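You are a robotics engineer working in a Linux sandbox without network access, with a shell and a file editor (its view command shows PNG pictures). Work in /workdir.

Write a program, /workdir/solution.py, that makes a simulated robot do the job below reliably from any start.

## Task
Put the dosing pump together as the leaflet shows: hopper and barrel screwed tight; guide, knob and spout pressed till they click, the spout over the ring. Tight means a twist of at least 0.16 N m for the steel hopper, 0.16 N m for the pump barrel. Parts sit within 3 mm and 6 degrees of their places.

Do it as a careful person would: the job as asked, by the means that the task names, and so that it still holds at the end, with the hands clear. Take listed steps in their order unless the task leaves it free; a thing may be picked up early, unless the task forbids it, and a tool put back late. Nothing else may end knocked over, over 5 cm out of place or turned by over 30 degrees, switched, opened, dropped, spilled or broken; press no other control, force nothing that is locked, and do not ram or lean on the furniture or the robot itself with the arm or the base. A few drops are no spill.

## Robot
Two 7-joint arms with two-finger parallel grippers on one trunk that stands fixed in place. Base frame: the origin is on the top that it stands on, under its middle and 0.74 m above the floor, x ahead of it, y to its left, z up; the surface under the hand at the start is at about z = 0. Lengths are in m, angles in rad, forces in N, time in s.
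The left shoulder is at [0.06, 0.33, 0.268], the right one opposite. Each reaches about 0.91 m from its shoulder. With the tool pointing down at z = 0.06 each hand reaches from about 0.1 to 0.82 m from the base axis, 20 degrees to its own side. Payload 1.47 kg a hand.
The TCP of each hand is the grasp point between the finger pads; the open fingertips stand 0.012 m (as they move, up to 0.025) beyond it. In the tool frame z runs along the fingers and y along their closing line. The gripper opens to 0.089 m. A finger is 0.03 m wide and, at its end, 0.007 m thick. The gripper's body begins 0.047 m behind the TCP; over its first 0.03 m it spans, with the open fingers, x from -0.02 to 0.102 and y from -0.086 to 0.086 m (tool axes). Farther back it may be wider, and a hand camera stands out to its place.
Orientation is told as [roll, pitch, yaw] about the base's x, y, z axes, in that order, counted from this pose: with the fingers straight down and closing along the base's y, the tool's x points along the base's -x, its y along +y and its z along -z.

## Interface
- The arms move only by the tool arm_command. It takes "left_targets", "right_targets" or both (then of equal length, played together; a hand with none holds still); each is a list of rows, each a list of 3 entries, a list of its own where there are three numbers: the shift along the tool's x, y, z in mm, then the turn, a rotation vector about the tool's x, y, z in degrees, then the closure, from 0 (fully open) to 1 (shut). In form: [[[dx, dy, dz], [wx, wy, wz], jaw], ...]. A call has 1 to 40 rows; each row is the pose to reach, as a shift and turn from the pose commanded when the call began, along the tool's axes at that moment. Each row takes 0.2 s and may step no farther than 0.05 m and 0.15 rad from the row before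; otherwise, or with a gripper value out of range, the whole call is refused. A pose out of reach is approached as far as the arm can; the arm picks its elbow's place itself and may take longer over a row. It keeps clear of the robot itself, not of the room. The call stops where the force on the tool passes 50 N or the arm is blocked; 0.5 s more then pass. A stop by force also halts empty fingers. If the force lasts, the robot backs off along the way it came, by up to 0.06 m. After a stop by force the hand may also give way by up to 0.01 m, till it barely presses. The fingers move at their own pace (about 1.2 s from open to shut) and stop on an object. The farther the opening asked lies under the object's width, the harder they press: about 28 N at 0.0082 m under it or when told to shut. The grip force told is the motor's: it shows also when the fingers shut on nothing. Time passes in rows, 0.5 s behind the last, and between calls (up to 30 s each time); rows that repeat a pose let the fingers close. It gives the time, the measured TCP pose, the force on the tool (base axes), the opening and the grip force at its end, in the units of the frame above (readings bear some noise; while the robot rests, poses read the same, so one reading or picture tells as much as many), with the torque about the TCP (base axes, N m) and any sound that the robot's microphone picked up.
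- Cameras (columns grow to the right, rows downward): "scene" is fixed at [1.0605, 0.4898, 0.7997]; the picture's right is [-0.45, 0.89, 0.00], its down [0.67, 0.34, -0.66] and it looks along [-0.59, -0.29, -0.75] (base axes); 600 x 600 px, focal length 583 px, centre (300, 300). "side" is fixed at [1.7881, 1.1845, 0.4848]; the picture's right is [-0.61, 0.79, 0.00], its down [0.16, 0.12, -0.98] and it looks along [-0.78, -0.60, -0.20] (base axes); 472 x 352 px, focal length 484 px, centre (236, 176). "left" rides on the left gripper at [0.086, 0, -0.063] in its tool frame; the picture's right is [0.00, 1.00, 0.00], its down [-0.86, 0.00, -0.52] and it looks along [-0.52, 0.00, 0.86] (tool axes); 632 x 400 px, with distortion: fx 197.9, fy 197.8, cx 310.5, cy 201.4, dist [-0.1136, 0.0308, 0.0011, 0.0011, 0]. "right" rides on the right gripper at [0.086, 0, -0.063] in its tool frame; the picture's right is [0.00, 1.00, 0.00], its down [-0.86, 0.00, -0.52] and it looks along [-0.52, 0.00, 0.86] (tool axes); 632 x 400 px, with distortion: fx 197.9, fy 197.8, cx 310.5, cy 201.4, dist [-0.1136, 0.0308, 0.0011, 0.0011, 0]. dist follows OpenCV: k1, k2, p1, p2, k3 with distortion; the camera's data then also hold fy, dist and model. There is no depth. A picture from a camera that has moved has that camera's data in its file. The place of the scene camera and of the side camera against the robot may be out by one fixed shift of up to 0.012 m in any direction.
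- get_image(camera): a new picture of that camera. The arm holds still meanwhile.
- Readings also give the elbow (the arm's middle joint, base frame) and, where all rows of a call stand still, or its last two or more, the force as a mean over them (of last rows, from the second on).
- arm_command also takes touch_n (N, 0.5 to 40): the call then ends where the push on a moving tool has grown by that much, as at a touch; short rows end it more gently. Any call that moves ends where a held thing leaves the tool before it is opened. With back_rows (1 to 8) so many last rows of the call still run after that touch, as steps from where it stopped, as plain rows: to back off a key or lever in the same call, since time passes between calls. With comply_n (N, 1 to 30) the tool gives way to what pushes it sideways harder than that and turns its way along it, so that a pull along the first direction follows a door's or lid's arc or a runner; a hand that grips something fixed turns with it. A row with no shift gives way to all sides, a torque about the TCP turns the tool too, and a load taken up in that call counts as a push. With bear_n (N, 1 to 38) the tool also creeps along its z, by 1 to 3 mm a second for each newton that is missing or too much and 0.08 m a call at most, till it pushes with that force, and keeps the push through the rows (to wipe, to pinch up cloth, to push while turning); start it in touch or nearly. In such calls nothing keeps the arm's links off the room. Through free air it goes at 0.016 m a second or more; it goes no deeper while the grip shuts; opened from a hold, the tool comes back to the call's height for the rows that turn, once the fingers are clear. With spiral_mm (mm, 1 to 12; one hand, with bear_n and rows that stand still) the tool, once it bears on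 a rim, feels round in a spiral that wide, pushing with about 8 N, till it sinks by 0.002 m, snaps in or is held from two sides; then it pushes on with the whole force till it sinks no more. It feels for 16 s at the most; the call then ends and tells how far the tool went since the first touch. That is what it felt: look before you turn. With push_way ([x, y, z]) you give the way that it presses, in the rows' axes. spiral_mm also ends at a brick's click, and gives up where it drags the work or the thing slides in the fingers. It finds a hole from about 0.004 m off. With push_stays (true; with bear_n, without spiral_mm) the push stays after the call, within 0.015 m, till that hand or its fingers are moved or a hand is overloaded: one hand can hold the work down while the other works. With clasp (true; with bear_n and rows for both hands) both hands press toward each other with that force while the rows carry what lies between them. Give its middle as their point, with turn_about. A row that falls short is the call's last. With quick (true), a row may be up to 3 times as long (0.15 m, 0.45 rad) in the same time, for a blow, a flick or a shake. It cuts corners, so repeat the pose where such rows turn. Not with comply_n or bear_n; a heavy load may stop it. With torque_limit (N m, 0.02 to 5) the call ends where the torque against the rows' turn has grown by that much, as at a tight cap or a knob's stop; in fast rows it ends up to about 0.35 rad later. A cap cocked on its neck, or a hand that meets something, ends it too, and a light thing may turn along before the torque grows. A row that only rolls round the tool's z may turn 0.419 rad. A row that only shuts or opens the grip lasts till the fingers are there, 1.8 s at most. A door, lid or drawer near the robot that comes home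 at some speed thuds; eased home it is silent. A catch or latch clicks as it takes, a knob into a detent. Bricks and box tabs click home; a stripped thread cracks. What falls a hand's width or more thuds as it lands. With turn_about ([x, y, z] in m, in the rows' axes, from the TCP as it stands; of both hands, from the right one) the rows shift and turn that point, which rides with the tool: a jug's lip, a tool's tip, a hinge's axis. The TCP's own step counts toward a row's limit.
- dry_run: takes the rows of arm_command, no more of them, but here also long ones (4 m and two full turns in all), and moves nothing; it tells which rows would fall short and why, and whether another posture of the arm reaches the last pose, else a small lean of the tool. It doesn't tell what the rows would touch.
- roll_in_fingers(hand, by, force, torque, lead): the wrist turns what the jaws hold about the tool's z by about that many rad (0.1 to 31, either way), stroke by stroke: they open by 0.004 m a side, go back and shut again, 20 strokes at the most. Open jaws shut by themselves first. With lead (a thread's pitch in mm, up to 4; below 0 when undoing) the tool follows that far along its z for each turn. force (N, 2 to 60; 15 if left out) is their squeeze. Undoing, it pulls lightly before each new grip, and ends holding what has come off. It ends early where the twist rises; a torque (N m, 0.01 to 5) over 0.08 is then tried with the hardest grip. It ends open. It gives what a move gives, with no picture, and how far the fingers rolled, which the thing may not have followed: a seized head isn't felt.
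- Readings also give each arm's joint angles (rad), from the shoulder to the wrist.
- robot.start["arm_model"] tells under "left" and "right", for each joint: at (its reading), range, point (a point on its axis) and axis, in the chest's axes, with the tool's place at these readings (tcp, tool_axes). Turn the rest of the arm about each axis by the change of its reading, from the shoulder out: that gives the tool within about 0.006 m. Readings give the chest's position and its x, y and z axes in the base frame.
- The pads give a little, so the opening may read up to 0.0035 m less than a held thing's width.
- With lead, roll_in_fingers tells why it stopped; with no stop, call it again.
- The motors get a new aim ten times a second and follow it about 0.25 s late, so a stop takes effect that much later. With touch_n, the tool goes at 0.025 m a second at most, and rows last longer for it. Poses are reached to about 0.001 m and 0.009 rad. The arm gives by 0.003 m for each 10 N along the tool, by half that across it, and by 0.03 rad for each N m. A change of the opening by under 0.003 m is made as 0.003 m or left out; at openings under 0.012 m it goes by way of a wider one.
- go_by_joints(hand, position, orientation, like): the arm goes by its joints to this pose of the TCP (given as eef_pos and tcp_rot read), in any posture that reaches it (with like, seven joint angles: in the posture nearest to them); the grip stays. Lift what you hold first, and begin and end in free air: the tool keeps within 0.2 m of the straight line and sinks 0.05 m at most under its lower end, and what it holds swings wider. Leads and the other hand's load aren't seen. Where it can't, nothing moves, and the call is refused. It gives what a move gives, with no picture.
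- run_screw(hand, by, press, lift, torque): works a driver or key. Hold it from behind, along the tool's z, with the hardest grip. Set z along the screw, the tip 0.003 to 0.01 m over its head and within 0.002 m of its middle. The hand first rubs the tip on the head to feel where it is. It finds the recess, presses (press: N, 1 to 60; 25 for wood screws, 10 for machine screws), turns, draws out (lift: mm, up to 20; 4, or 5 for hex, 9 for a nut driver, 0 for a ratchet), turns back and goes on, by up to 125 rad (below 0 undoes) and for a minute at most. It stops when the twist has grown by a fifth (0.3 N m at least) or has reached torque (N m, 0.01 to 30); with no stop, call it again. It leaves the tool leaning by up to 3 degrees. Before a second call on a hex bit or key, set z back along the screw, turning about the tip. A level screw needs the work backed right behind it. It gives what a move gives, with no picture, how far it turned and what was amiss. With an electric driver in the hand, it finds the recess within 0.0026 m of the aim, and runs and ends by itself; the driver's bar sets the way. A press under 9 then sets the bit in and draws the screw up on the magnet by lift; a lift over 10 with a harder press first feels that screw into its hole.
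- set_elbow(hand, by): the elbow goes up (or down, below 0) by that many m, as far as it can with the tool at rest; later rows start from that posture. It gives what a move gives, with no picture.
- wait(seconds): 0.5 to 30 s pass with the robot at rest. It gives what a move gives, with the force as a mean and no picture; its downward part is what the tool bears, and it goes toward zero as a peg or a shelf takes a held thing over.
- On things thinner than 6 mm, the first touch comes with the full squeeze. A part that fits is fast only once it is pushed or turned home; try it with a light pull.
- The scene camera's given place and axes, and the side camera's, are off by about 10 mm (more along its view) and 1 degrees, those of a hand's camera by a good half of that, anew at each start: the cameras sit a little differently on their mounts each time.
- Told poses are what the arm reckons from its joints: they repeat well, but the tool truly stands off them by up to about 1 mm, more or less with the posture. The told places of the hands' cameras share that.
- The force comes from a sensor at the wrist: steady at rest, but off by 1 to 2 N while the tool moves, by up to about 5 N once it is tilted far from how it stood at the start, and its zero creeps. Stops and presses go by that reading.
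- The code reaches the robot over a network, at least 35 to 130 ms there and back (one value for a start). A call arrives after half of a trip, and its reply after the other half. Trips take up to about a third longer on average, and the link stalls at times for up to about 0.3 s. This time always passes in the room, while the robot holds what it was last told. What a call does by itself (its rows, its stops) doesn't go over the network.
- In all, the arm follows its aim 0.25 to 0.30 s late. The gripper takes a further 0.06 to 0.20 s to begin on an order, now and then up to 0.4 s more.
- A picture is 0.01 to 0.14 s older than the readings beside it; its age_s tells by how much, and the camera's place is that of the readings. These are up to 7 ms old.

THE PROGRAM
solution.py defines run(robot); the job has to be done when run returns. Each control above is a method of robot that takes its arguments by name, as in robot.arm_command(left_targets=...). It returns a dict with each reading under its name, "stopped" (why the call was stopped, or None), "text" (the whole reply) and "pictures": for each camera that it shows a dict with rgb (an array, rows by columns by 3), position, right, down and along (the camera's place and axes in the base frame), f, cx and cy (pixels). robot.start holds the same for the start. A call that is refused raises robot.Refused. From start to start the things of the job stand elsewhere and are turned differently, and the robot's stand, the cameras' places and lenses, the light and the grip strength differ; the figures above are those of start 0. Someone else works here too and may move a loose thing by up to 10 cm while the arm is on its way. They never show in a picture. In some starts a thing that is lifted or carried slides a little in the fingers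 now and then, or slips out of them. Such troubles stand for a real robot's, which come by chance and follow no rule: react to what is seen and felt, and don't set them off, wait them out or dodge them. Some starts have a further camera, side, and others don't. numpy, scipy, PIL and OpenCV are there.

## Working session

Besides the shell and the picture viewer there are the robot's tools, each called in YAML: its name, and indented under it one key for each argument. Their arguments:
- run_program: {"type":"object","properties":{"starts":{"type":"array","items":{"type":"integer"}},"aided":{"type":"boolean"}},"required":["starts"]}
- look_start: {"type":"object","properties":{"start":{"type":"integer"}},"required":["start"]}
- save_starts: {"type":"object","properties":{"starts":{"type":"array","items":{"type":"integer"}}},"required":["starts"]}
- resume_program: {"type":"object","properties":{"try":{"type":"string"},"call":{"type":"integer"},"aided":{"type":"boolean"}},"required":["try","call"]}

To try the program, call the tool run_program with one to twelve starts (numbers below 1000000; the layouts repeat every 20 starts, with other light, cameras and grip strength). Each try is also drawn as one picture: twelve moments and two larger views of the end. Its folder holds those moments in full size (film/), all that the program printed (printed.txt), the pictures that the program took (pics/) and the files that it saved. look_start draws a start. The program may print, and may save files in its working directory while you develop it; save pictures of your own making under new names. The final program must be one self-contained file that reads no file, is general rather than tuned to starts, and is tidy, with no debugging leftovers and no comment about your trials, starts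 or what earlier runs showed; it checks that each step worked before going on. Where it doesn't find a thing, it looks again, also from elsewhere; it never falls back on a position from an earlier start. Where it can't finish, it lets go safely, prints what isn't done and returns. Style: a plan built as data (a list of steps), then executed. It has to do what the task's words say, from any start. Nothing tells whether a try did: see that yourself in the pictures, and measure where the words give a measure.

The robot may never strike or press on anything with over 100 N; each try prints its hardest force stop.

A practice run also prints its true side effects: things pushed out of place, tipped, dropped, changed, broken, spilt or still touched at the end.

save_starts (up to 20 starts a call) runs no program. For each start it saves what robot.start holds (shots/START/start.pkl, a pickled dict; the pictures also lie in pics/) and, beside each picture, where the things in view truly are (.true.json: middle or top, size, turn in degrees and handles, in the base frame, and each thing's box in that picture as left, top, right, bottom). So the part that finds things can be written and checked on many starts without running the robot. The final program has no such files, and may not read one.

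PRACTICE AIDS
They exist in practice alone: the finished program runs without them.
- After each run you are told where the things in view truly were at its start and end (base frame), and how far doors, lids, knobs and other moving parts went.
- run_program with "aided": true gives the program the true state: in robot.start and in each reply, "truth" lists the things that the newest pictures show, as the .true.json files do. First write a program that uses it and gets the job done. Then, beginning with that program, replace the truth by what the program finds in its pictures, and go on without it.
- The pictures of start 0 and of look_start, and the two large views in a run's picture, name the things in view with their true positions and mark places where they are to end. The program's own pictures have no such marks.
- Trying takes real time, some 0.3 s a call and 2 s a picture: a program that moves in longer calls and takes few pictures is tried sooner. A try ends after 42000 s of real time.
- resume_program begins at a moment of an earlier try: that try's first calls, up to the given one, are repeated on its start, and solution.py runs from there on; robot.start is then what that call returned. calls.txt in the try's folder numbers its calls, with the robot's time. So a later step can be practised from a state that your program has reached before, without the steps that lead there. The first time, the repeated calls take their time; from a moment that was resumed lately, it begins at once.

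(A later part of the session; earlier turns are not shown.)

```bash
cd /workdir && cat src/a_head.py src/b_sight.py
```

```text
"""Assembles the dosing pump with the left hand, guided by that hand's camera."""
from copy import copy
from dataclasses import dataclass, replace
from operator import itemgetter

import cv2
import numpy as np
from scipy.optimize import least_squares
from scipy.spatial.transform import Rotation

PI = np.pi
UP = np.array([0.0, 0.0, 1.0])

# The robot. Lengths are in m, angles in rad, forces in N.
SHOULDER = np.array([0.06, 0.33, 0.268])
TOOL_DOWN = np.diag([-1.0, 1.0, -1.0])
FULL_OPENING = 0.089
FINGER_REACH = 0.025  # how far the fingertips may stand beyond the TCP
CAMERA_PLACE = np.array([0.086, 0.0, -0.063])
RIGHT_HAND_REST = (0.33, -0.40, 0.45)

# Seeing.
MOUNT_SPREAD = np.array([0.004, 0.004, 0.008, 0.012, 0.012, 0.012])  # how far the camera may sit off its told place
SIGHT = 0.42                         # the distance up to which the camera shows a part well
GLIMPSED, SEEN, SURE, PLAIN = 0.24, 0.32, 0.42, 0.50  # shares of an outline that lie on edges of the picture
WORK_AREA = (0.12, 0.04, 0.92, 0.46)  # least x and y, greatest x and y
LEAFLET_FOOT, LEAFLET_SLOPE = 0.10, 0.7  # it keeps to y < foot - slope * z
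VIEWPOINTS = [  # x, y, z, swivel of the wrist, tilt
    (0.40, 0.30, 0.27, 2.0, 0.3), (0.30, 0.22, 0.22, 0.6, 0.2), (0.44, 0.22, 0.22, 0.0, 0.3),
    (0.66, 0.27, 0.20, 0.0, 0.4), (0.66, 0.22, 0.20, -1.2, 0.3), (0.54, 0.22, 0.20, -2.6, 0.0),
    (0.52, 0.20, 0.20, -1.4, 0.0), (0.55, 0.22, 0.20, 0.0, 0.0), (0.50, 0.24, 0.20, 1.4, 0.0)]

# The pump. Seats are given in the frame of its base plate.
PUMP = "pump base"
HOPPER_SEAT = (-0.062, 0.020)
BARREL_SEAT = (0.008, 0.020)
SPOUT_SEAT = (0.066, 0.020)
TRAY_FLOOR, SPOUT_HOLDER = 0.004, 0.0245  # heights at which the parts stand at first
VALVE_LEAN, VALVE_HUB = 1.69, 0.0097      # of a toppled valve: its axis from upright, its foot's middle over the floor
OVER_LOOSE_PARTS, OVER_THE_PUMP = 0.125, 0.225
RELEASE = 0.010  # how far the fingers open to come off a part
THREAD_PITCH = 0.003
TIGHT = 0.22  # N m, with a margin over the 0.16 asked for
ATTEMPTS = 5
PECKS = 32    # tries at finding the way into a seat ...
FEELERS = [(0.0009 * (i + j % 2 / 2), 0.0008 * j)  # ... on this honeycomb, along the pads and across them
           for i in range(-7, 8) for j in range(-4, 5)]
HEADINGS = np.arange(24) * PI / 12


@dataclass(frozen=True)
class Grip:
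    """A way to put the fingers on a part."""
    width: float          # between the fingers
    opening: float        # of the fingers on their way in
    pad: float            # height over the part's foot at which the pads meet it
    depth: float = 0.0    # distance of that point from the fingertips
    tilt: float = 0.0     # of the hand, when the part is upright
    facing: float = None  # the hand's yaw against a part that isn't round or that lies on its side
    aside: float = 0.0    # how far off the pads' middle the part sits, toward their lower corner

    def pose(self, place, yaw):
        """The hand's pose on a part at a place, at or near a yaw."""
        tilt = self.tilt
        if self.facing is not None:
            yaw += wrap(place.yaw + self.facing - yaw)
            tilt += place.lean * np.sin(self.facing)
        corner = (0.013 - self.aside) * abs(np.sin(self.tilt))  # keeps a tilted fingertip off a flange
        pad = np.array([-self.aside, 0, fingertip(self.width) - self.depth])
        return Pose.putting(pad, place.world((self.pad + corner) * UP), yaw, tilt)

    def from_above(self):
        return [self] + [replace(self, tilt=tilt, aside=0.008) for tilt in (0.25, 0.4, 0.55)]

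    def from_behind(self, tilts, skews=(0.0,)):
        """With the hand leaning away from the spout's tube, its camera on either side."""
        return [replace(self, tilt=side * tilt, facing=side * PI / 2 - skew)
                for side in (1, -1) for tilt in tilts for skew in skews]


@dataclass(frozen=True)
class Step:
    """One panel of the leaflet: a part, where it goes, how to hold it and how it is fixed."""
    part: str
    seat: tuple
    entry: float           # height of the part's foot where it first meets its seat
    loose: float           # ... where it comes to rest
    home: float            # ... once it is fixed
    grips: list            # to carry it by
    screwed: bool = False
    presses: list = ()     # the grips that press it till it clicks
    slack: float = 0.0     # allowance for a slide in the fingers, where the camera can't measure that
    gauged: bool = False   # whether a longer slide is measured by touch
    righting: list = ()    # grips for it when it has toppled; the first one can set it on its foot

    @property
    def width(self):
        return self.grips[0].width

    @property
    def is_round(self):
        return self.grips[0].facing is None


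PLAN = [
    Step("inlet valve", HOPPER_SEAT, 0.090, 0.078, 0.078, Grip(0.013, 0.035, 0.018, 0.0075).from_above(),
         slack=0.006, gauged=True,
         righting=[Grip(0.013, 0.026, 0.018, 0.002, 1.05 - VALVE_LEAN, PI / 2, 0.010),
                   *(Grip(0.013, 0.024, 0.013, 0.008, -side * VALVE_LEAN, side * PI / 2) for side in (1, -1)),
                   *(Grip(0.028, 0.040, 0.014, 0.005, 0.0, facing) for facing in (0.0, PI))]),
    Step("steel hopper", HOPPER_SEAT, 0.106, 0.084, 0.078, Grip(0.059, 0.089, 0.078, 0.012).from_above(), screwed=True),
    Step("hopper lid", HOPPER_SEAT, 0.176, 0.1695, 0.1695, Grip(0.018, 0.044, 0.0185, 0.006).from_above()),
    Step("pump barrel", BARREL_SEAT, 0.090, 0.084, 0.078, Grip(0.0316, 0.055, 0.067, 0.009).from_above(), screwed=True),
    Step("pump piston", BARREL_SEAT, 0.153, 0.078, 0.078, Grip(0.010, 0.035, 0.092, 0.012).from_above(), slack=0.012),
    Step("rod guide", BARREL_SEAT, 0.182, 0.146, 0.145, Grip(0.039, 0.060, 0.008, 0.006).from_above(),
         presses=[Grip(0.017, 0.017, 0.021)]),
    Step("piston knob", BARREL_SEAT, 0.182, 0.175, 0.174, Grip(0.030, 0.052, 0.018, 0.014).from_above(),
         presses=[Grip(0.0, 0.0, 0.030)]),
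    Step("filling spout", SPOUT_SEAT, 0.078, 0.065, 0.064,
         Grip(0.019, 0.040, 0.0202, 0.003).from_behind((0.46, 0.54, 0.62, 0.7), (0.0, 0.15, 0.3)),
         presses=Grip(0.0064, 0.016, 0.0340).from_behind((0.52, 0.58)), slack=0.003),
]


class Trouble(Exception):
    """A move or a check went wrong; the step may be tried again."""


def wrap(angle):
    return (angle + PI) % (2 * PI) - PI


def turn(*vector):
    return Rotation.from_rotvec(vector).as_matrix()


def level(angle):
    return np.array([np.cos(angle), np.sin(angle), 0.0])


def at_height(point, z):
    return np.array([point[0], point[1], z])


@dataclass(frozen=True)
class Place:
    """Where a thing is: the middle of its foot, and its axes."""
    foot: np.ndarray
    axes: np.ndarray

    @property
    def yaw(self):
        return np.arctan2(self.axes[1, 0], self.axes[0, 0])

    @property
    def lean(self):
        return np.arctan2(np.hypot(*self.axes[:2, 2]), self.axes[2, 2])

    @property
    def is_lying(self):
        return self.lean > 1

    def world(self, points):
        return self.foot + points @ self.axes.T

    def local(self, points):
        return (points - self.foot) @ self.axes

    def moved(self, x=0.0, y=0.0, yaw=0.0, z=0.0, roll=0.0, pitch=0.0):
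        return Place(self.foot + [x, y, z], turn(roll, pitch, yaw) @ self.axes)


def standing(foot, yaw=0.0, lean=0.0):
    return Place(np.array(foot, float), turn(0, 0, yaw) @ turn(-lean, 0, 0))


# Shapes: the lines along which a picture of a thing shows edges. Their measures are in mm.

def unit(vectors):
    return vectors / np.linalg.norm(vectors, axis=-1, keepdims=True)


def path(corners, radius=0.0, spacing=2.0):
    """Samples along a polyline: point, tangent, radius. With a radius, the two flanks of a rod."""
    corners = np.array(corners, float)
    run = np.append(0, np.cumsum(np.linalg.norm(np.diff(corners, axis=0), axis=1)))
    count = int(np.ceil(run[-1] / spacing))
    at = (np.arange(count) + 0.5) * run[-1] / count
    points = np.stack([np.interp(at, run, column) for column in corners.T], axis=1)
    tangents = unit(np.diff(corners, axis=0))[np.searchsorted(run, at) - 1]
    return np.vstack([np.c_[points, tangents, np.full(count, flank)] for flank in {-radius, radius}])


def circle(radius, z, x=0.0, y=0.0):
    count = int(np.clip(2 * PI * radius / 1.5, 24, 72))
    angles = np.arange(count) * 2 * PI / count
    cos, sin, zero = np.cos(angles), np.sin(angles), np.zeros(count)
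    return np.c_[x + radius * cos, y + radius * sin, zero + z, -sin, cos, zero, zero]


def wall(radius, low, high, x=0.0, y=0.0):
    return path([(x, y, low), (x, y, high)], radius)


def drum(radius, low, high, x=0.0, y=0.0):
    return [circle(radius, low, x, y), wall(radius, low, high, x, y), circle(radius, high, x, y)]


def oblong(left, right, front, back, z, corner=1.0):
    sides = [[(left + corner, y, z), (right - corner, y, z)] for y in (front, back)]
    sides += [[(x, front + corner, z), (x, back - corner, z)] for x in (left, right)]
    return [path(side, spacing=3.0) for side in sides]


@dataclass
class Shape:
    lines: list              # of samples
    drums: list              # the solid, as upright cylinders (radius, low, high, x, y) ...
    boxes: tuple = ()        # ... and boxes (left, right, front, back, high)
    glass: tuple = ()        # cylinders that hide nothing
    paint: str = ""          # the colour that it shows ...
    painted: tuple = (0, 0)  # ... on a circle (radius, z)

    def __post_init__(self):
        samples = np.vstack(self.lines)
        self.points, self.tangents, self.radii = samples[:, :3] / 1000, samples[:, 3:6], samples[:, 6:] / 1000
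        self.spots = circle(*self.painted)[::4, :3] / 1000
        self.drums, self.glass = ([(*cylinder, 0, 0)[:5] for cylinder in kind] for kind in (self.drums, self.glass))

    @property
    def top(self):
        return max(cylinder[2] for cylinder in self.drums + self.glass) / 1000

    def shifted(self, shift):
        x, y, z = 1000 * np.array(shift)
        drums, glass = ([np.add(cylinder, (0, z, z, x, y)) for cylinder in kind] for kind in (self.drums, self.glass))
        boxes = tuple(np.add(box, (x, x, y, y, z)) for box in self.boxes)
        return Shape([line + [x, y, z, 0, 0, 0, 0] for line in self.lines], drums, boxes, glass)

    def beside(self, other):
        """The shape with another one in the way."""
        return replace(self, drums=self.drums + other.drums, boxes=self.boxes + other.boxes, glass=self.glass + other.glass)

    def __add__(self, other):
        return replace(self.beside(other), lines=self.lines + other.lines)

    def holds(self, points):
        x, y, z = np.moveaxis(1000 * points, -1, 0)
        inside = np.zeros(x.shape, bool)
        for radius, low, high, at_x, at_y in self.drums:
            inside |= (np.hypot(x - at_x, y - at_y) < radius - 0.2) & (z > low) & (z < high - 0.2)
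        for left, right, front, back, high in self.boxes:
            inside |= (x > left + 0.2) & (x < right - 0.2) & (y > front + 0.2) & (y < back - 0.2) & (z < high - 0.2)
        return inside

    def solids(self, place):
        """The corners of its cylinders."""
        return [place.world(np.vstack([circle(radius, z, x, y)[:, :3] for z in (low, high)]) / 1000)
                for radius, low, high, x, y in self.drums + self.glass]

    def posts(self, place):
        """The upright cylinders that enclose it: top x, y, z and radius."""
        tops = [(x, y, high, radius) for radius, _, high, x, y in self.drums + self.glass]
        for left, right, front, back, high in self.boxes:
            half = (back - front) / 2
            tops += [(x, front + half, high, half + 4) for x in np.linspace(left + half - 2, right - half + 2, 5)]
        tops = np.array(tops) / 1000
        return np.c_[place.world(tops[:, :3]), tops[:, 3]]

    def outline(self, eye):
        """The edge points that are seen from a place in the shape's frame, and their tangents."""
        across = eye - self.points
        across -= self.tangents * np.sum(across * self.tangents, axis=1, keepdims=True)
        ratio = np.clip(self.radii / np.linalg.norm(across, axis=1, keepdims=True), -1, 1)
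        across = unit(across)
        points = self.points + self.radii * (ratio * across + np.sqrt(1 - ratio ** 2) * np.cross(self.tangents, across))
        probes = points[:, None] + unit(eye - points)[:, None] * PROBES[:, None]
        seen = ~self.holds(probes).any(axis=1)
        return points[seen], self.tangents[seen]


PROBES = np.append(np.geomspace(0.001, 0.025, 12), np.arange(0.032, 0.18, 0.009))
BASE = Shape(
    [*oblong(-99.2, 99.2, -54.2, 54.2, 7, 9), *oblong(-88, 88, -4, 44, 77.8), circle(5, 77.8, 66, 20),
     circle(14, 78.8, -62, 20), circle(14.1, 90, -62, 20), circle(10.2, 89.6, -62, 20),
     circle(16.6, 78.8, 8, 20), circle(16.6, 90, 8, 20), circle(13.3, 89.6, 8, 20)],
    [(14, 78, 89.6, -62, 20), (16.5, 78, 89.6, 8, 20)], boxes=((-88, 88, -4, 44, 77.8), (-99, 99, -54, 54, 7)))
BOSS = Shape([circle(16.6, 78.8), circle(16.6, 90), circle(13.3, 89.6)], [(16.5, 78, 89.6)], paint="pale", painted=(21, 78))
COLLAR = Shape([*drum(9.2, 15.2, 34.3), wall(3.1, 35, 47)], [(9.2, 15.2, 34.3)], paint="pale", painted=(15, 14.5))
SHAPES = {
    "inlet valve": Shape([circle(9.1, 1.2), circle(9.1, 4), wall(9.1, 1, 8), wall(6.6, 11, 27), circle(6.5, 27.8)],
                         [(9, 1.2, 4), (8.5, 4, 8), (6.5, 8, 27.5)], paint="pale", painted=(3, 26)),
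    "steel hopper": Shape([circle(29.6, 98), circle(26.9, 97.8), wall(29.3, 51, 98)],
                          [(29.3, 51, 97.8), (20, 0, 51)], paint="dark", painted=(15, 98)),
    "hopper lid": Shape([circle(30.2, 9.8), wall(9.1, 12, 26), circle(6.9, 28), circle(9.1, 26.5)],
                        [(30, 0, 9.8), (9, 9.8, 26.5)], paint="blue", painted=(22, 10)),
    "pump barrel": Shape([circle(22.3, 18.5), circle(12.5, 18.5), wall(15.9, 20, 75), circle(16, 75), circle(12.5, 75)],
                         [(22, 0, 18.5)], glass=[(16, 18.5, 75)], paint="pale", painted=(19, 18)),
    "pump piston": Shape([circle(12, 12.6), wall(4.8, 13, 103), circle(5, 103.3)],
                         [(12, 0, 12.6), (4.8, 12.6, 103.3)], paint="pale", painted=(10, 12)),
    "rod guide": Shape([*drum(19.5, 0.2, 14.9), circle(5.1, 14.9)], [(19.5, 0, 14.9)], paint="blue", painted=(13, 15)),
    "piston knob": Shape([*drum(14.7, 11, 20.8), circle(12, 24.2), circle(10.5, 0.4)],
                         [(10, 0, 11), (14.7, 11, 20.8), (12, 20.8, 24.2)], paint="dark", painted=(13, 22.5)),
    "filling spout": Shape([path([(0, -8, 50.7), (0, -44, 50.7), (0, -49.7, 48.5), (0, -52, 43), (0, -52, 21)], 3.1),
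                            *drum(9.2, 15.2, 34.3)], [(9.2, 15.2, 34.3)],
                           glass=[(4, 21 if y < -50 else 46, 54, 0, y) for y in range(0, -53, -13)]),
}
# The parts as they stand in their trays, two of them in a holder.
LOOSE_SHAPES = {
    **SHAPES,
    "pump piston": SHAPES["pump piston"] + Shape([circle(17.3, 7.7)], [(17, 0, 7.7)]),
    "filling spout": SHAPES["filling spout"] + Shape(oblong(-22, 22, -18.4, 18.4, 14.5), [], glass=[(28, -20, 14.5)]),
}


# Pictures

def ramp(values, low, high):
    return np.clip((values - low) / (high - low), 0, 1)


class View:
    """A picture of the hand camera, prepared for finding edges and colours in it."""

    def __init__(self, picture):
        self.rgb = picture["rgb"]
        self.place = np.array(picture["position"], float)
        self.axes = np.array([picture["right"], picture["down"], picture["along"]], float).T
        self.lens = np.array([[picture["f"], 0, picture["cx"]], [0, picture["fy"], picture["cy"]], [0, 0, 1]])
        self.distortion = np.array(picture["dist"], float)
        self.clear = np.pad(np.ones(np.subtract(self.rgb.shape[:2], 8), np.uint8), 4)

        fine = cv2.resize(self.rgb.astype(np.float32) / 255, None, fx=2, fy=2, interpolation=cv2.INTER_CUBIC)
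        fine = cv2.GaussianBlur(fine, (0, 0), 1.0)
        slope = cv2.Sobel(fine, -1, 1, 0, scale=0.25) + 1j * cv2.Sobel(fine, -1, 0, 1, scale=0.25)
        light = cv2.GaussianBlur(fine.mean(axis=2), (0, 0), 6) + 0.15
        edges = (slope ** 2).mean(axis=2) / light ** 2  # doubled angles: dark to bright counts like bright to dark
        self.edges = np.dstack([edges.real, edges.imag]).astype(np.float32)
        rough = cv2.resize(self.edges / (np.abs(edges) + 0.05 ** 2)[..., None], None, fx=0.5, fy=0.5, interpolation=cv2.INTER_AREA)
        self.rough = cv2.GaussianBlur(rough, (0, 0), 0.7).view(np.complex64)[..., 0]

        red, green, blue = np.moveaxis(cv2.GaussianBlur(self.rgb.astype(np.float32), (0, 0), 1.0) + 10, -1, 0)
        grey = ramp((np.maximum(green, blue) - red) / np.maximum(red, 70), 0.35, 0.17)
        self.paints = {"blue": ramp(blue / green, 1.15, 1.4), "pale": grey * ramp(green, 50, 80),
                       "dark": grey * ramp(green, 160, 100)}

    def camera(self, mount):
        """The camera's place and axes, given how it sits off its told place: a shift and a turn."""
        return self.place + self.axes @ mount[:3], self.axes @ turn(*mount[3:])

    def pixels(self, points, mount):
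        """Where points show, as column + 1j * row."""
        place, axes = self.camera(mount)
        local = (points - place) @ axes
        flat = (local[..., 0] + 1j * local[..., 1]) / np.maximum(local[..., 2], 1e-4)
        k1, k2, p1, p2, _ = self.distortion
        square = flat.real ** 2 + flat.imag ** 2
        flat = flat * (1 + square * (k1 + k2 * square) + 2 * (p2 * flat.real + p1 * flat.imag)) + (p2 + 1j * p1) * square
        return flat.real * self.lens[0, 0] + self.lens[0, 2] + 1j * (flat.imag * self.lens[1, 1] + self.lens[1, 2])

    def cells(self, pixels):
        rows, columns = self.clear.shape
        return np.clip(pixels.imag + 0.5, 0, rows - 1).astype(int), np.clip(pixels.real + 0.5, 0, columns - 1).astype(int)

    def without(self, solids, mount):
        """The view less what is hidden by convex solids, each given by its corners."""
        view = copy(self)
        view.clear = self.clear.copy()
        for corners in solids:
            pixels = self.pixels(corners, mount)
            hull = cv2.convexHull(np.clip(np.c_[pixels.real, pixels.imag], -3000, 3000).round().astype(np.int32))
            cv2.fillConvexPoly(view.clear, hull, 0)
            cv2.polylines(view.clear, [hull], True, 0, 3)
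        return view

    def outline(self, shape, place, mount):
        """A shape's visible edge points in its own frame, their pixels and the normals there."""
        points, tangents = shape.outline(place.local(self.camera(mount)[0]))
        pixels = self.pixels(place.world(points), mount)
        ahead = self.pixels(place.world(points + 1e-4 * tangents), mount) - pixels
        return points, pixels, 1j * ahead / np.maximum(np.abs(ahead), 1e-9)

    def nearest_edges(self, pixels, normals, reach):
        """How far along each normal the likeliest edge lies, and how clear it is."""
        steps = np.arange(-np.ceil(2 * reach) - 1, np.ceil(2 * reach) + 2) / 2
        at = (2 * (pixels[:, None] + normals[:, None] * steps) + 0.5 + 0.5j).astype(np.complex64)
        edges = cv2.remap(self.edges, at.real.copy(), at.imag.copy(), cv2.INTER_LINEAR).view(np.complex64)[..., 0]
        strength = np.sqrt(np.maximum((edges * normals[:, None].conj() ** 2).real, 0))
        before, here, after = strength[:, :-2], strength[:, 1:-1], strength[:, 2:]
        peaks = (here > before) & (here >= after)
        best = np.arange(len(pixels)), np.argmax(peaks * here * np.exp(-2 * (steps[1:-1] / reach) ** 2), axis=1)
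        between = (after - before)[best] / np.maximum(2 * here - before - after, 1e-6)[best]
        clearness = peaks[best] * here[best] ** 2 / (here[best] ** 2 + 0.04 ** 2)
        return steps[1:-1][best[1]] + np.clip(between, -1, 1) / 4, clearness


def adjust(sightings, spread, reaches=(4, 3, 2.5, 2, 1.5, 1.5, 1.5)):
    """Fits parameters, zero at first and about as large as spread, so that outlines fall on edges.

    sightings(parameters) lists (view, shape, place, mount). Gives the parameters and the share of the
    outlines that lies on edges."""
    spread = np.array(spread)
    x = np.zeros(len(spread))
    for reach in reaches:
        nudged = [sightings(spread * (x + 0.01 * step)) for step in np.eye(len(x))]
        slopes, offsets, clearness = [np.zeros((0, len(x)))], [[]], [[]]
        for index, (view, shape, place, mount) in enumerate(sightings(spread * x)):
            points, pixels, normals = view.outline(shape, place, mount)
            seen = view.clear[view.cells(pixels)] > 0
            if seen.sum() > 5:
                points, pixels, normals = points[seen], pixels[seen], normals[seen]
                moved = np.array([view.pixels(other[index][2].world(points), other[index][3]) for other in nudged])
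                slopes.append(100 * ((moved - pixels) * normals.conj()).real.T)
                for found, values in zip((offsets, clearness), view.nearest_edges(pixels, normals, reach)):
                    found.append(values)
        slopes, offsets, clearness = (np.concatenate(values) for values in (slopes, offsets, clearness))
        step = np.zeros(len(x))
        for _ in range(4):
            weights = clearness / (1 + ((offsets - slopes @ step) / (0.4 * reach)) ** 2)
            information = slopes.T @ (slopes * weights[:, None]) + np.eye(len(x))
            step = np.linalg.solve(information, slopes.T @ (weights * offsets) - x)
        x += step
    share = np.sum(clearness * np.exp(-0.5 * (offsets / 0.7) ** 2)) / (len(offsets) + 10)
    return spread * x, share


def colouring(shape, place, views, mount):
    """How well a shape shows its colour at a place, from 0 to 1."""
    if not shape.paint:
        return 1.0
    spots = [(view, view.cells(view.pixels(place.world(shape.spots), mount))) for view in views]
    shown = sum(np.sum(view.paints[shape.paint][cells] * view.clear[cells]) for view, cells in spots)
    return ramp((shown + 1) / (sum(view.clear[cells].sum() for view, cells in spots) + 1), 0.0, 0.5)


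def likeness(shape, place, shifts, views, mount):
    """For each shift of a place: how much the pictures look like the shape standing there, from 0 to 1."""
    edges, colours, counts = np.zeros((3, len(shifts)))
    for view in views:
        if np.linalg.norm(view.place - place.foot) > SIGHT:
            continue
        points, _, normals = view.outline(shape, place, mount)
        sparse = slice(None, None, max(1, len(points) // 60))
        cells = view.cells(view.pixels(place.world(points[sparse]) + shifts[:, None], mount))
        seen = view.clear[cells].mean(axis=1)
        weight = ramp(seen, 0.4, 0.8) / np.linalg.norm(view.place - place.foot)
        along = np.maximum((view.rough[cells] * normals[sparse].conj() ** 2).real, 0)
        edges += weight * (along * view.clear[cells]).mean(axis=1) / np.maximum(seen, 0.01)
        cells = view.cells(view.pixels(place.world(shape.spots) + shifts[:, None], mount))
        colours += weight * (view.paints[shape.paint][cells].mean(axis=1) if shape.paint else 1)
        counts += weight
    return edges * colours / (counts + 0.5) ** 2


def search(shape, stances, area, taken, views, mount, count=3):
    """The likeliest places of a shape, in one of its stances, within an area and off the posts of other things."""
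    tile = np.stack(np.meshgrid(*[np.arange(-0.0225, 0.023, 0.003)] * 2, [0.0]), axis=-1).reshape(-1, 3)
    places = [stance.moved(x + 0.024, y + 0.024) for stance in stances
              for x in np.arange(area[0], area[2], 0.048) for y in np.arange(area[1], area[3], 0.048)]
    scores = np.concatenate([likeness(shape, place, tile, views, mount) for place in places])
    feet = np.concatenate([place.foot + tile for place in places])
    for *middle, _, radius in taken:
        scores[np.linalg.norm(feet[:, :2] - middle, axis=1) < radius + 0.005] = 0
    found = []
    for _ in range(count):
        found.append(replace(places[scores.argmax() // len(tile)], foot=feet[scores.argmax()]))
        scores[np.linalg.norm(feet - found[-1].foot, axis=1) < 0.012] = 0
    return found


def mount_from_features(views):
    """How the camera sits on the hand, from features of the room that two pictures share."""
    sift = cv2.SIFT_create(contrastThreshold=0.015)
    rays, looks = [], []
    for view in views:
        mask = cv2.erode(view.clear, np.ones((15, 15), np.uint8))
        points, look = sift.detectAndCompute(cv2.cvtColor(view.rgb, cv2.COLOR_RGB2GRAY), mask)
        pixels = np.array([point.pt for point in points]).reshape(-1, 1, 2) - 0.25
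        flat = cv2.undistortPointsIter(pixels, view.lens, view.distortion, None, None, (3, 50, 1e-9))[:, 0]
        rays.append(np.c_[flat, np.ones(len(flat))])
        looks.append(look)
    pairs = [(i, j, rays[i][first.queryIdx], rays[j][first.trainIdx])
             for i in range(len(views)) for j in range(i) if np.linalg.norm(views[i].place - views[j].place) > 0.03
             for first, second in cv2.BFMatcher().knnMatch(looks[i], looks[j], k=2)
             if first.distance < 0.7 * second.distance]
    one, other, one_ray, other_ray = map(np.array, zip(*pairs))

    def misses(mount):
        places, axes = map(np.array, zip(*(view.camera(mount) for view in views)))
        a, b = np.einsum("nij,nj->ni", axes[one], one_ray), np.einsum("nij,nj->ni", axes[other], other_ray)
        between = places[one] - places[other]
        scale = np.hypot(np.linalg.norm(np.cross(a, between), axis=1), np.linalg.norm(np.cross(b, between), axis=1))
        return views[0].lens[0, 0] * np.sum(np.cross(a, b) * between, axis=1) / scale

    mount = np.zeros(6)
    for limit in (12, 5, 2, 1):
        good = np.abs(misses(mount)) < limit
        mount = least_squares(lambda m: np.append(misses(m)[good], 0.1 * m / MOUNT_SPREAD), mount, loss="cauchy",
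                              f_scale=limit / 3, x_scale=MOUNT_SPREAD).x
    return mount
```

```bash
cd /workdir && cat src/c_arm.py src/b_zeyes.py
```

```text
def azimuth(point):
    return np.arctan2(point[1] - SHOULDER[1], point[0] - SHOULDER[0])


def easy_yaw(point):
    """The yaw at which the wrist is in the middle of its range, the camera facing outward."""
    return azimuth(point) - PI


def fingertip(width):
    """How far the fingertips stand beyond the TCP at this opening."""
    return np.sqrt(0.055 ** 2 - (width / 2 - 0.009) ** 2) - 0.030


@dataclass(frozen=True)
class Pose:
    """A pose of the TCP. A tilt leans the wrist away from the camera's side."""
    place: np.ndarray
    yaw: float
    tilt: float

    @property
    def axes(self):
        return turn(0, 0, self.yaw) @ turn(0, self.tilt, 0) @ TOOL_DOWN

    @staticmethod
    def putting(tool_point, target, yaw, tilt):
        """The pose that brings a point of the tool frame to the target."""
        return Pose(target - Pose(target, yaw, tilt).axes @ tool_point, yaw, tilt)

    def shifted(self, shift):
        return Pose(self.place + shift, self.yaw, self.tilt)

    def way_to(self, goal, stride, swing):
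        count = int(max(1, np.ceil(np.linalg.norm(goal.place - self.place) / stride),
                        np.ceil(np.hypot(goal.yaw - self.yaw, goal.tilt - self.tilt) / swing)))
        return [Pose(self.place + (goal.place - self.place) * s, self.yaw + (goal.yaw - self.yaw) * s,
                     self.tilt + (goal.tilt - self.tilt) * s) for s in np.arange(1, count + 1) / count]

    @property
    def leeway(self):
        """How far the pose lies within the arm's reach."""
        along = self.axes[:, 2]
        to_shoulder = SHOULDER - (self.place - 0.247 * along)
        depth = to_shoulder @ along
        span = np.hypot(depth, np.linalg.norm(to_shoulder - depth * along) - 0.076)
        return min(span - 0.16, 0.646 - span, PI + 0.1 - abs(self.yaw - easy_yaw(self.place)))

    def raised(self, z):
        """The highest pose straight above, up to a height, that the arm reaches."""
        rises = np.arange(z - self.place[2], 0.0, -0.005)
        return next((pose for pose in (self.shifted(rise * UP) for rise in rises) if pose.leeway > 0.002), self)

    def drawn_in(self):
        """The nearest pose on the level line through the shoulder that the arm reaches with ease."""
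        outward = level(azimuth(self.place))
        shifts = sorted(np.arange(-0.2, 0.15, 0.005), key=abs)
        return next((pose for pose in (self.shifted(s * outward) for s in shifts) if pose.leeway > 0.017), self)

    def outline(self, opening):
        """Points on the outside of the gripper, its camera and the wrist."""
        tip, half = fingertip(opening), opening / 2
        corners = [(0.015, half + 0.007, tip), (0.015, half + 0.012, tip - 0.030), (0.016, half + 0.030, tip - 0.048),
                   (0.016, half + 0.038, tip - 0.060), (0.025, 0.060, -0.075), (0.040, 0.050, -0.110),
                   (0.045, 0.040, -0.155), (0.050, 0.040, -0.200), (0.050, 0.040, -0.245), (0.050, 0.040, -0.290)]
        points = [(sx * x, sy * y, z) for x, y, z in corners for sx in (-1, 0, 1) for sy in (-1, 1)]
        points += [(x, y, -0.047) for x in (0.065, 0.085, 0.105) for y in (-0.024, 0.0, 0.024)]
        return self.place + np.array(points) @ self.axes.T


class Arm:
    """Drives one arm by absolute poses and keeps its latest readings."""

    def __init__(self, robot, side, reading):
        self.robot, self.side, self.reading = robot, side, reading
        self.jaw = self.jaw_for(self.width)
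        self.snapped = False  # set when a catch is heard
        self.aim = Pose(self.place, self.read("joint angles")[6] + easy_yaw(self.place) if side == "left" else 0.0, 0.0)
        self.resume()

    def read(self, name):
        return np.array(self.reading[f"{self.side}_{name}"])

    @property
    def place(self):
        return self.read("eef_pos")

    @property
    def axes(self):
        return Rotation.from_euler("xyz", self.read("tcp_rot")).as_matrix() @ TOOL_DOWN

    @property
    def force(self):
        return self.read("contact_force")

    @property
    def twist(self):
        return float(self.read("wrist_torque")[2])

    @property
    def width(self):
        return float(self.read("grip_width"))

    @property
    def is_gripping(self):
        return self.jaw == 1

    @staticmethod
    def jaw_for(opening):
        return float(np.clip(1 - opening / FULL_OPENING, 0, 1))

    def resume(self):
        """Takes the measured pose for the commanded one."""
        _, tilt, yaw = self.read("tcp_rot")
        self.aim = Pose(self.place, self.aim.yaw + wrap(yaw - self.aim.yaw), tilt)
        self.aim_axes = self.axes

    def rows(self, poses):
        into_tool, rows, last = self.aim_axes.T, [], np.zeros(3)
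        for pose in poses:
            short = Rotation.from_matrix(into_tool @ pose.axes).as_rotvec(degrees=True)
            long = short * (1 - 360 / max(np.linalg.norm(short), 1e-9))
            last = long if np.linalg.norm(long - last) < np.linalg.norm(short - last) - 90 else short
            rows.append([(1000 * into_tool @ (pose.place - self.aim.place)).tolist(), last.tolist(), self.jaw])
        return rows

    def call(self, control, **arguments):
        try:
            self.reading = control(**arguments)
        except self.robot.Refused as refusal:
            raise Trouble(f"a move was refused ({refusal})") from refusal
        self.snapped |= "snap" in self.reading["text"].partition("heard:")[2]

    def command(self, rows, **options):
        self.call(self.robot.arm_command, **{f"{self.side}_targets": rows}, **options)

    def raise_elbow(self):
        """Swings the elbow up, away from the trunk, while the tool stays where it is."""
        self.call(self.robot.set_elbow, hand=self.side, by=0.3)
        self.resume()

    def picture(self):
        return self.robot.get_image(camera=self.side)["pictures"][self.side]

    def fingers(self):
        """The corners of the fingers' links."""
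        tip, half = fingertip(self.width), self.width / 2
        links = ([(half, tip), (half + 0.007, tip), (half + 0.012, tip - 0.03), (half, tip - 0.035)],
                 [(half, tip - 0.03), (half + 0.013, tip - 0.025), (half + 0.038, tip - 0.04),
                  (half + 0.045, tip - 0.06), (0.07, -0.05), (half, -0.05)],
                 [(0, -0.04), (0.09, -0.04), (0, -0.06), (0.09, -0.06)])
        return [self.place + np.array([(x, side * y, z) for y, z in link for x in (-0.015, 0.015)]) @ self.axes.T
                for link in links for side in (-1, 1)]

    def way(self, goals, stride, swing):
        poses = [self.aim]
        for goal in goals:
            poses += poses[-1].way_to(goal, stride, swing)
        return poses[1:]

    def go(self, *goals, stride=0.04, swing=0.13, dwell=0, **options):
        """Moves through the goals; tells whether it got to the last one."""
        poses = self.way(goals, stride, swing)
        poses += poses[-1:] * dwell
        while poses:
            batch, poses = poses[:22], poses[22:]
            self.command(self.rows(batch), **options)
            self.aim, self.aim_axes = batch[-1], batch[-1].axes
            off = np.linalg.norm(self.place - self.aim.place) + 0.1 * np.linalg.norm(self.axes - self.aim_axes)
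            if self.reading["stopped"] or off > 0.012:
                self.resume()
                return False
        return True

    def must_go(self, *goals, **options):
        if not self.go(*goals, **options):
            raise Trouble(f"the arm stopped short ({self.reading['stopped'] or 'out of reach'})")

    def can_go(self, *goals):
        try:
            reply = self.robot.dry_run(**{f"{self.side}_targets": self.rows(self.way(goals, 0.5, 1.0))})
        except self.robot.Refused:
            return False
        return "every row is in reach" in reply["text"]

    def bring(self, tool_point, target, yaw, tilt, within=0.0005):
        """Sets a point of the tool frame on the target, correcting by the readings."""
        goal = Pose.putting(tool_point, target, yaw, tilt)
        self.must_go(goal, dwell=1)
        for _ in range(4):
            miss = target - (self.place + self.axes @ tool_point)
            if np.linalg.norm(miss * [1, 1, 0.5]) < within and np.linalg.norm(self.axes - goal.axes) < 0.012:
                break
            self.resume()
            self.must_go(goal, dwell=1)

    def set_opening(self, opening):
        self.jaw = self.jaw_for(opening)
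        self.command([[[0, 0, 0], [0, 0, 0], self.jaw]])

    def push_down(self, force):
        self.command([[[0, 0, 0], [0, 0, 0], self.jaw]] * 6, bear_n=force, comply_n=2, push_way=(self.axes.T @ -UP).tolist())
        self.resume()

    def push_on(self, **options):
        """Aims 6 mm deeper than the arm does now."""
        self.command([[(self.axes.T @ UP * -depth).tolist(), [0, 0, 0], self.jaw] for depth in (2, 4, 6)], **options)
        self.resume()

    def relax(self):
        """Ends a push: after a stop by touch the arm holds the pose that it is in."""
        if not self.reading["stopped"]:
            self.push_on(touch_n=2)


@dataclass(frozen=True)
class Thing:
    """A shape that stands at a height. One that isn't round is found by a round mark on it."""
    shape: Shape
    z: float
    mark: Shape = None
    marked_at: tuple = (0.0, 0.0, 0.0)
    toppled: list = ()  # the ways in which it may lie on its side


class Eyes:
    """Finds things in the pictures of a hand's camera."""

    def __init__(self, arm):
        self.arm, self.mount = arm, np.zeros(6)

    def look(self):
        return View(self.arm.picture()).without(self.arm.fingers(), self.mount)

    def fit(self, shape, starts, views, spread=(0.003, 0.003, 0.03), **options):
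        """The best of the places that a shape settles in from several starts, and the share of it that is seen there."""
        fits = []
        for start in starts:
            change, share = adjust(lambda x: [(view, shape, start.moved(*x), self.mount) for view in views], spread, **options)
            fits.append((start.moved(*change), share * colouring(shape, start.moved(*change), views, self.mount)))
        return max(fits, key=itemgetter(1))

    def follow(self, shape, place, views):
        """The place of a shape that stands within a few mm of the given one, and the share of it that is seen."""
        views = [view for view in views if np.linalg.norm(view.place - place.foot) < SIGHT]
        near = self.fit(shape, [place], views)
        farther = self.fit(shape, [place.moved(*0.0025 * level(way)[:2]) for way in np.arange(4) * PI / 2], views)
        return farther if farther[1] > near[1] + 0.03 else near

    def rise(self, shape, place, views, rises):
        """How much higher than the given place a shape stands, and the share of it that is seen."""
        found, share = self.fit(shape, [place.moved(z=z) for z in rises], views, (0.0003, 0.0003, 0.003, 0.004),
                                reaches=(2.5, 2, 1.5, 1.5))
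        return found.foot[2] - place.foot[2], share

    def swing(self, shape, place, views):
        """How far a shape is turned from the given place, and the share of it that is seen."""
        found, share = self.fit(shape, [place.moved(yaw=yaw) for yaw in np.arange(-0.3, 0.31, 0.1)], views, (0.0005, 0.0005, 0.1))
        return wrap(found.yaw - place.yaw), share

    def turned_about_mark(self, thing, mark, views):
        """The likeliest place of a thing whose mark is at the given point."""
        places = [standing(mark - turn(0, 0, yaw) @ thing.marked_at, yaw) for yaw in np.arange(-PI, PI, 0.05)]
        return max(places, key=lambda place: likeness(thing.shape, place, np.zeros((1, 3)), views, self.mount)[0])

    def find(self, thing, area, views, taken=()):
        """The place of a thing within an area, and the share of it that is seen."""
        shape = thing.mark or thing.shape
        fits = []
        for place in search(shape, [standing((thing.z + thing.marked_at[2]) * UP)], area, taken, views, self.mount):
            if thing.mark:
                place = self.turned_about_mark(thing, self.fit(shape, [place], views)[0].foot, views)
            fits.append(self.follow(thing.shape, place, views))
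        if thing.toppled and max(share for _, share in fits) < PLAIN:
            for start in search(shape, thing.toppled, area, taken, views, self.mount):
                place, share = self.follow(shape, start, views)
                fits.append((place, share - 0.1))  # seen from the side, it is easily mistaken for a tray's rim
        return max(fits, key=itemgetter(1))

    def calibrate(self, things, views):
        """Refines the camera's mount together with the places of known shapes."""
        pairs = [(index, view) for index, (_, place) in enumerate(things) for view in views
                 if np.linalg.norm(view.place - place.foot) < SIGHT]
        mount = self.mount

        def sightings(x):
            places = [place.moved(*change) for (_, place), change in zip(things, x[6:].reshape(-1, 3))]
            return [(view, things[index][0], places[index], mount + x[:6]) for index, view in pairs]

        change, _ = adjust(sightings, [*MOUNT_SPREAD, *(0.003, 0.003, 0.03) * len(things)])
        self.mount = mount + change[:6]
```

```bash
cd /workdir && sed -n 1,300p src/d_task.py
```

```text
@dataclass(frozen=True)
class Hold:
    """How a part sits in the fingers."""
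    gripped: np.ndarray  # its foot in the tool frame, as it was gripped
    grip: Grip           # with the tilt at which the part is upright
    slide: float = 0.0   # how far it has slid down since

    @property
    def up(self):
        return Pose(UP, 0.0, self.grip.tilt).axes[2]

    @property
    def foot(self):
        return self.gripped - self.slide * self.up

    @property
    def hang(self):
        return -self.foot @ self.up


def next_feeler(gaps):
    """The untried cell that lies nearest to those where a part sank deepest; gaps holds how high it stayed in each."""
    weights = np.exp((min(gaps.values()) - np.array(list(gaps.values()))) / 0.0004)
    middle = weights @ np.array(list(gaps)) / weights.sum()
    return min((cell for cell in FEELERS if cell not in gaps), key=lambda cell: np.linalg.norm((cell - middle) * [0.6, 1]))


class Assembly:
    """Carries out the steps of the plan."""

    def __init__(self, arm):
        self.arm, self.eyes = arm, Eyes(arm)
        self.things = {name: Thing(shape, TRAY_FLOOR) for name, shape in LOOSE_SHAPES.items()}
        self.things["inlet valve"] = Thing(LOOSE_SHAPES["inlet valve"], TRAY_FLOOR, toppled=[
            standing((TRAY_FLOOR + VALVE_HUB) * UP, yaw, VALVE_LEAN) for yaw in HEADINGS])
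        self.things["filling spout"] = Thing(LOOSE_SHAPES["filling spout"], SPOUT_HOLDER, COLLAR)
        self.things[PUMP] = Thing(BASE, 0.0, BOSS, (*BARREL_SEAT, 0.0))
        self.places = {}
        self.first_places = {}
        self.surveys = 0
        self.step = None
        self.hold = None      # of the step's part, while it is carried
        self.seated = False   # whether that part is in its seat
        self.felt = False     # ... was felt going in there
        self.fixed = False    # ... and is screwed tight or clicked home
        self.bad_yaws = []    # yaws at which the hand did not get hold of it

    # Where things are

    def look(self):
        """A view, and the same with the carried part blanked out."""
        view = self.eyes.look()
        return view, view.without(SHAPES[self.step.part].solids(self.carried()) if self.hold else [], self.eyes.mount)

    def survey(self):
        """Looks over the whole work area, each time from other sides, and finds whatever is not in the hand."""
        views = []
        for x, y, z, swivel, tilt in VIEWPOINTS:
            place = np.array([x, y, max(z, self.things[PUMP].shape.top + self.hang() + 0.02)])
            pose = Pose(place, easy_yaw(place) + swivel * (-1) ** self.surveys, tilt).drawn_in()
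            self.arm.must_go(pose) if views else self.travel(pose)
            views.append(self.look()[1])
        sought = {name: thing for name, thing in self.things.items()
                  if not ((self.hold or self.seated) and name == self.step.part)}
        if not self.surveys:
            self.eyes.mount = mount_from_features(views)
            for _ in range(2):
                self.places = {name: self.eyes.find(thing, WORK_AREA, views)[0] for name, thing in sought.items()}
                self.eyes.calibrate([(thing.shape, self.places[name]) for name, thing in sought.items()], views)
            self.first_places = dict(self.places)
        self.surveys += 1
        for name, thing in sought.items():
            self.locate(name, WORK_AREA, views)

    def locate(self, name, area, views):
        """Updates the place of a thing, or forgets it where the views don't show the thing."""
        thing = self.things[name]
        place, share = self.eyes.follow(thing.shape, self.places.pop(name), views) if name in self.places else (None, 0)
        if share < SURE:
            elsewhere, share_there = self.eyes.find(thing, area, views, self.posts(but=name))
            if share_there > max(share + 0.05, SEEN if len(views) > 1 else PLAIN):
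                place, share = elsewhere, share_there
        if share > GLIMPSED:
            self.places[name] = place

    def posts(self, but):
        """The upright cylinders that enclose all things but one."""
        return np.vstack([np.zeros((0, 4))] + [self.things[name].shape.posts(place) for name, place in self.places.items()
                                               if name != but])

    def place_of(self, name):
        if name not in self.places:
            self.survey()
        if name not in self.places:
            raise Trouble(f"the {name} is nowhere to be seen")
        return self.places[name]

    def spot(self, name, views):
        """Updates the place of a thing from near; tells how far that is from where it was thought to be."""
        before = self.places[name]
        self.locate(name, (*before.foot[:2] - 0.12, *before.foot[:2] + 0.12), views[-1:])
        if name not in self.places:
            raise Trouble(f"the {name} is not where it was")
        if len(views) > 1 and np.linalg.norm(self.places[name].foot - before.foot) < 0.004:
            self.places[name] = self.eyes.follow(self.things[name].shape, before, views)[0]
        after = self.places[name]
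        return np.linalg.norm(after.foot - before.foot) + 0.05 * np.linalg.norm(after.axes - before.axes)

    def seat(self, z):
        """The place of the step's part on the pump, at a height."""
        base = self.place_of(PUMP)
        return Place(base.world(np.array([*self.step.seat, z])), base.axes)

    def carried(self):
        """The place of the part in the hand."""
        arm, grip = self.arm, self.hold.grip
        return Place(arm.place + arm.axes @ self.hold.foot, arm.axes @ Pose(UP, grip.facing or 0.0, grip.tilt).axes.T)

    def hang(self):
        return max(self.hold.hang, FINGER_REACH) if self.hold else FINGER_REACH

    # Choosing poses

    def clearance(self, pose, opening):
        """The room between the hand and everything but the step's part."""
        posts, points = self.posts(but=self.step.part), pose.outline(opening)
        beside = np.linalg.norm(points[:, None, :2] - posts[:, :2], axis=2) - posts[:, 3]
        off_leaflet = points[:, 1] + LEAFLET_SLOPE * points[:, 2] - LEAFLET_FOOT
        return np.maximum(beside, points[:, 2:] - posts[:, 2]).min(initial=off_leaflet.min())

    def grip_poses(self, grip, place, liked_yaw=None):
        """The poses of a grip on the part at a place that have room to spare, each with its cost; the best one first."""
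        middle = easy_yaw(place.foot)
        liked_yaw = middle if liked_yaw is None else liked_yaw
        swivels = np.append(np.linspace(-2.8, 2.8, 29), np.clip(wrap(liked_yaw - middle), -2.8, 2.8))
        found = []
        for swivel in swivels if grip.facing is None else (-PI, PI):
            pose = grip.pose(place, middle + swivel)
            room = self.clearance(pose, grip.opening)
            leeway = min(pose.leeway, pose.shifted((0.06 if self.step.is_round else 0.03) * UP).leeway)
            if room > 0.002 and leeway > 0:
                strain = 100 * max(0, 0.018 - room) + 60 * max(0, 0.012 - leeway)
                found.append((strain + 0.3 * abs(wrap(pose.yaw - liked_yaw)) + abs(grip.tilt), pose))
        return sorted(found, key=itemgetter(0))

    def seat_poses(self, grip):
        seat = self.seat(self.step.loose)
        narrow = replace(grip, opening=min(grip.opening, grip.width + RELEASE))
        return self.grip_poses(narrow, seat, seat.yaw - PI if self.step.seat == BARREL_SEAT else None)

    def best_in_reach(self, options, onward=lambda choice, pose: []):
        """Of some options (cost, choice, pose), the choice and pose of the cheapest that the arm gets to, and on from."""
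        for _, choice, pose in sorted(options, key=itemgetter(0))[:24]:
            if self.arm.can_go(*self.route(self.arm.aim, pose), *onward(choice, pose)):
                return choice, pose
        raise Trouble("the hand has no room or no reach for it")

    def choose_grip(self):
        """A grip for the loose part that also serves at its seat, and the pose for it."""
        step = self.step
        at_seat = {grip: self.seat_poses(grip) for grip in step.grips}
        place = self.place_of(step.part)
        if place.is_lying:
            further_costs = dict.fromkeys(step.righting, 0.0)
        else:
            further_costs = {grip: poses[0][0] for grip, poses in at_seat.items() if poses}
        options = [(cost + further + sum(abs(np.sin(pose.yaw - bad)) < 0.5 for bad in self.bad_yaws), grip, pose)
                   for grip, further in further_costs.items() for cost, pose in self.grip_poses(grip, place)]
        if step.is_round:
            return self.best_in_reach(options)
        return self.best_in_reach(options, lambda grip, pose: self.route(pose, at_seat[grip][0][1], 0.05))

    def choose_seat_grip(self, grips):
        """The best of some grips for the part in its seat, and the pose for it."""
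        return self.best_in_reach([(cost, grip, pose) for grip in grips for cost, pose in self.seat_poses(grip)])

    def choose_stroke(self, place, opening):
        """The longest stroke that the hand has room for around a part: its least and its greatest yaw."""
        yaws = easy_yaw(place) + np.arange(-2.8, 2.81, 0.1)
        free = [self.clearance(Pose(place, yaw, 0.0), opening) > 0.007 for yaw in yaws]
        strokes = [(yaws[i], yaws[j]) for i in range(len(yaws)) for j in range(i + 3, min(i + 17, len(yaws)))
                   if all(free[i:j + 1])]
        if not strokes:
            raise Trouble("there is no room to turn it")
        return max(strokes, key=lambda stroke: stroke[1] - stroke[0] - 0.05 * abs(np.mean(stroke) - self.arm.aim.yaw))

    # Moving about

    def route(self, start, goal, hang=None):
        """From one pose to another over everything; hang is how far the load reaches under the TCP."""
        hang = hang or self.hang()

        def ascent(pose):
            high = SHOULDER + level(azimuth(pose.place)) * np.clip(np.linalg.norm((pose.place - SHOULDER)[:2]), 0.27, 0.66)
            high = at_height(high, max(pose.place[2], OVER_THE_PUMP + hang))
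            return [pose.raised(OVER_LOOSE_PARTS + hang), Pose(high, pose.yaw, pose.tilt * self.step.is_round).drawn_in()]

        return ascent(start) + ascent(goal)[::-1] + [goal]

    def travel(self, goal):
        self.arm.must_go(*self.route(self.arm.aim, goal))

    def go_to_lookout(self, yaw, tilt=0.0):
        """Takes the camera over the seat, high above the pump."""
        place = self.seat(OVER_THE_PUMP + self.hang()).foot + 0.06 * level(yaw)
        self.travel(Pose(place, yaw, tilt * self.step.is_round).drawn_in())

    def is_over_seat(self):
        return np.linalg.norm((self.arm.place - self.seat(0.0).foot)[:2]) < 0.03 and self.step.is_round

    def go_over_seat(self, grips):
        """Takes the hand over the part in its seat; tells which of the grips is to follow."""
        if self.is_over_seat():
            return grips[0]
        grip, pose = self.choose_seat_grip(grips)
        self.travel(pose.raised(pose.place[2] + 0.05))
        return grip

    def let_go(self):
        """Opens the fingers a little and draws them off the part."""
        arm = self.arm
        if arm.is_gripping:
            arm.set_opening(max(arm.width, self.step.width if self.hold else 0.0) + RELEASE)
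        self.hold = None
        arm.resume()
        arm.go(arm.aim.raised(arm.aim.place[2] + 0.05), stride=0.02)

    # Taking a part to its seat

    def pick(self):
        arm, part = self.arm, self.step.part
        for _ in range(3):
            grip, pose = self.choose_grip()
            arm.jaw = arm.jaw_for(grip.opening)
            above = Pose.putting(CAMERA_PLACE, self.places[part].foot, pose.yaw, pose.tilt)
            above = replace(above, place=at_height(above.place, max(0.15, pose.place[2] + 0.06)))
            self.travel(above if above.leeway > 0.005 and 0 <= pose.tilt < 0.8 else pose.raised(pose.place[2] + 0.08))
            arm.raise_elbow()
            views = [self.eyes.look()]
            if self.spot(part, views) > 0.012:
                continue
            pose = grip.pose(self.places[part], pose.yaw)
            arm.must_go(pose.raised(arm.aim.place[2]), pose.shifted(0.04 * UP))
            views.append(self.eyes.look())
            if self.spot(part, views) < 0.006:
                return self.take(grip, grip.pose(self.places[part], pose.yaw))
        raise Trouble("it does not stay in one place")

    def take(self, grip, pose):
        arm = self.arm
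        arm.bring(np.zeros(3), pose.place + 0.03 * UP, pose.yaw, pose.tilt)
        if not arm.go(arm.aim.shifted(-0.03 * UP), touch_n=6):
            arm.must_go(arm.aim.shifted(0.001 * UP))
        if arm.place[2] - pose.place[2] < grip.depth / 2 + 0.001:
            arm.set_opening(0)
        if abs(arm.width - grip.width) > 0.004:
            self.bad_yaws.append(pose.yaw)
            raise Trouble("the fingers did not get hold of it")
        foot = arm.axes.T @ (self.places[self.step.part].foot - arm.place)
        foot[1] = pose.axes[:, 1] @ (self.places[self.step.part].foot - pose.place)  # the fingers have centred it
        self.hold = Hold(foot, replace(grip, tilt=grip.tilt + arm.read("tcp_rot")[1] - pose.tilt))
        arm.must_go(arm.aim.shifted(0.03 * UP), stride=0.01, dwell=2)

    def set_down(self, places, next_grip):
        """Sets the carried part down at the one of some places that suits the hand best, now and for a next grip."""
        arm = self.arm
        place, pose = self.best_in_reach([(cost + next_cost, place, pose) for place in places
                                          for next_cost, _ in self.grip_poses(next_grip, place)[:1]
                                          for cost, pose in self.grip_poses(self.hold.grip, place)])
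        self.travel(Pose.putting(self.hold.foot, place.foot + 0.02 * UP, pose.yaw, pose.tilt))
        self.check_hold()
        arm.go(arm.aim.shifted(-0.03 * UP), stride=0.002, touch_n=3)
        self.places[self.step.part] = place
        self.let_go()

    def fetch(self):
        """Gets the part into the hand. A toppled one is turned to where the hand can right it, and set on its foot."""
        step, thing = self.step, self.things[self.step.part]
        for _ in range(4):
            if not self.hold:
                self.pick()
            if not self.places[step.part].is_lying:
                return
            x, y, _ = self.first_places[step.part].foot
            if self.hold.grip.aside == step.righting[0].aside:
                self.set_down([standing((x, y, thing.z), yaw) for yaw in HEADINGS], self.hold.grip)
            else:
                self.set_down([stance.moved(x, y) for stance in thing.toppled], step.righting[0])
        raise Trouble("it does not stay on its foot")

    def check_hold(self):
        if self.arm.width < self.step.width / 2:
            raise Trouble("it slipped out of the fingers")

    def watch(self):
        """Measures how far the carried part has slid, and gives a view of what is around it."""
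        self.check_hold()
        view, around = self.look()
        if not self.step.slack:
            unslid = self.carried().moved(z=self.hold.slide)
```

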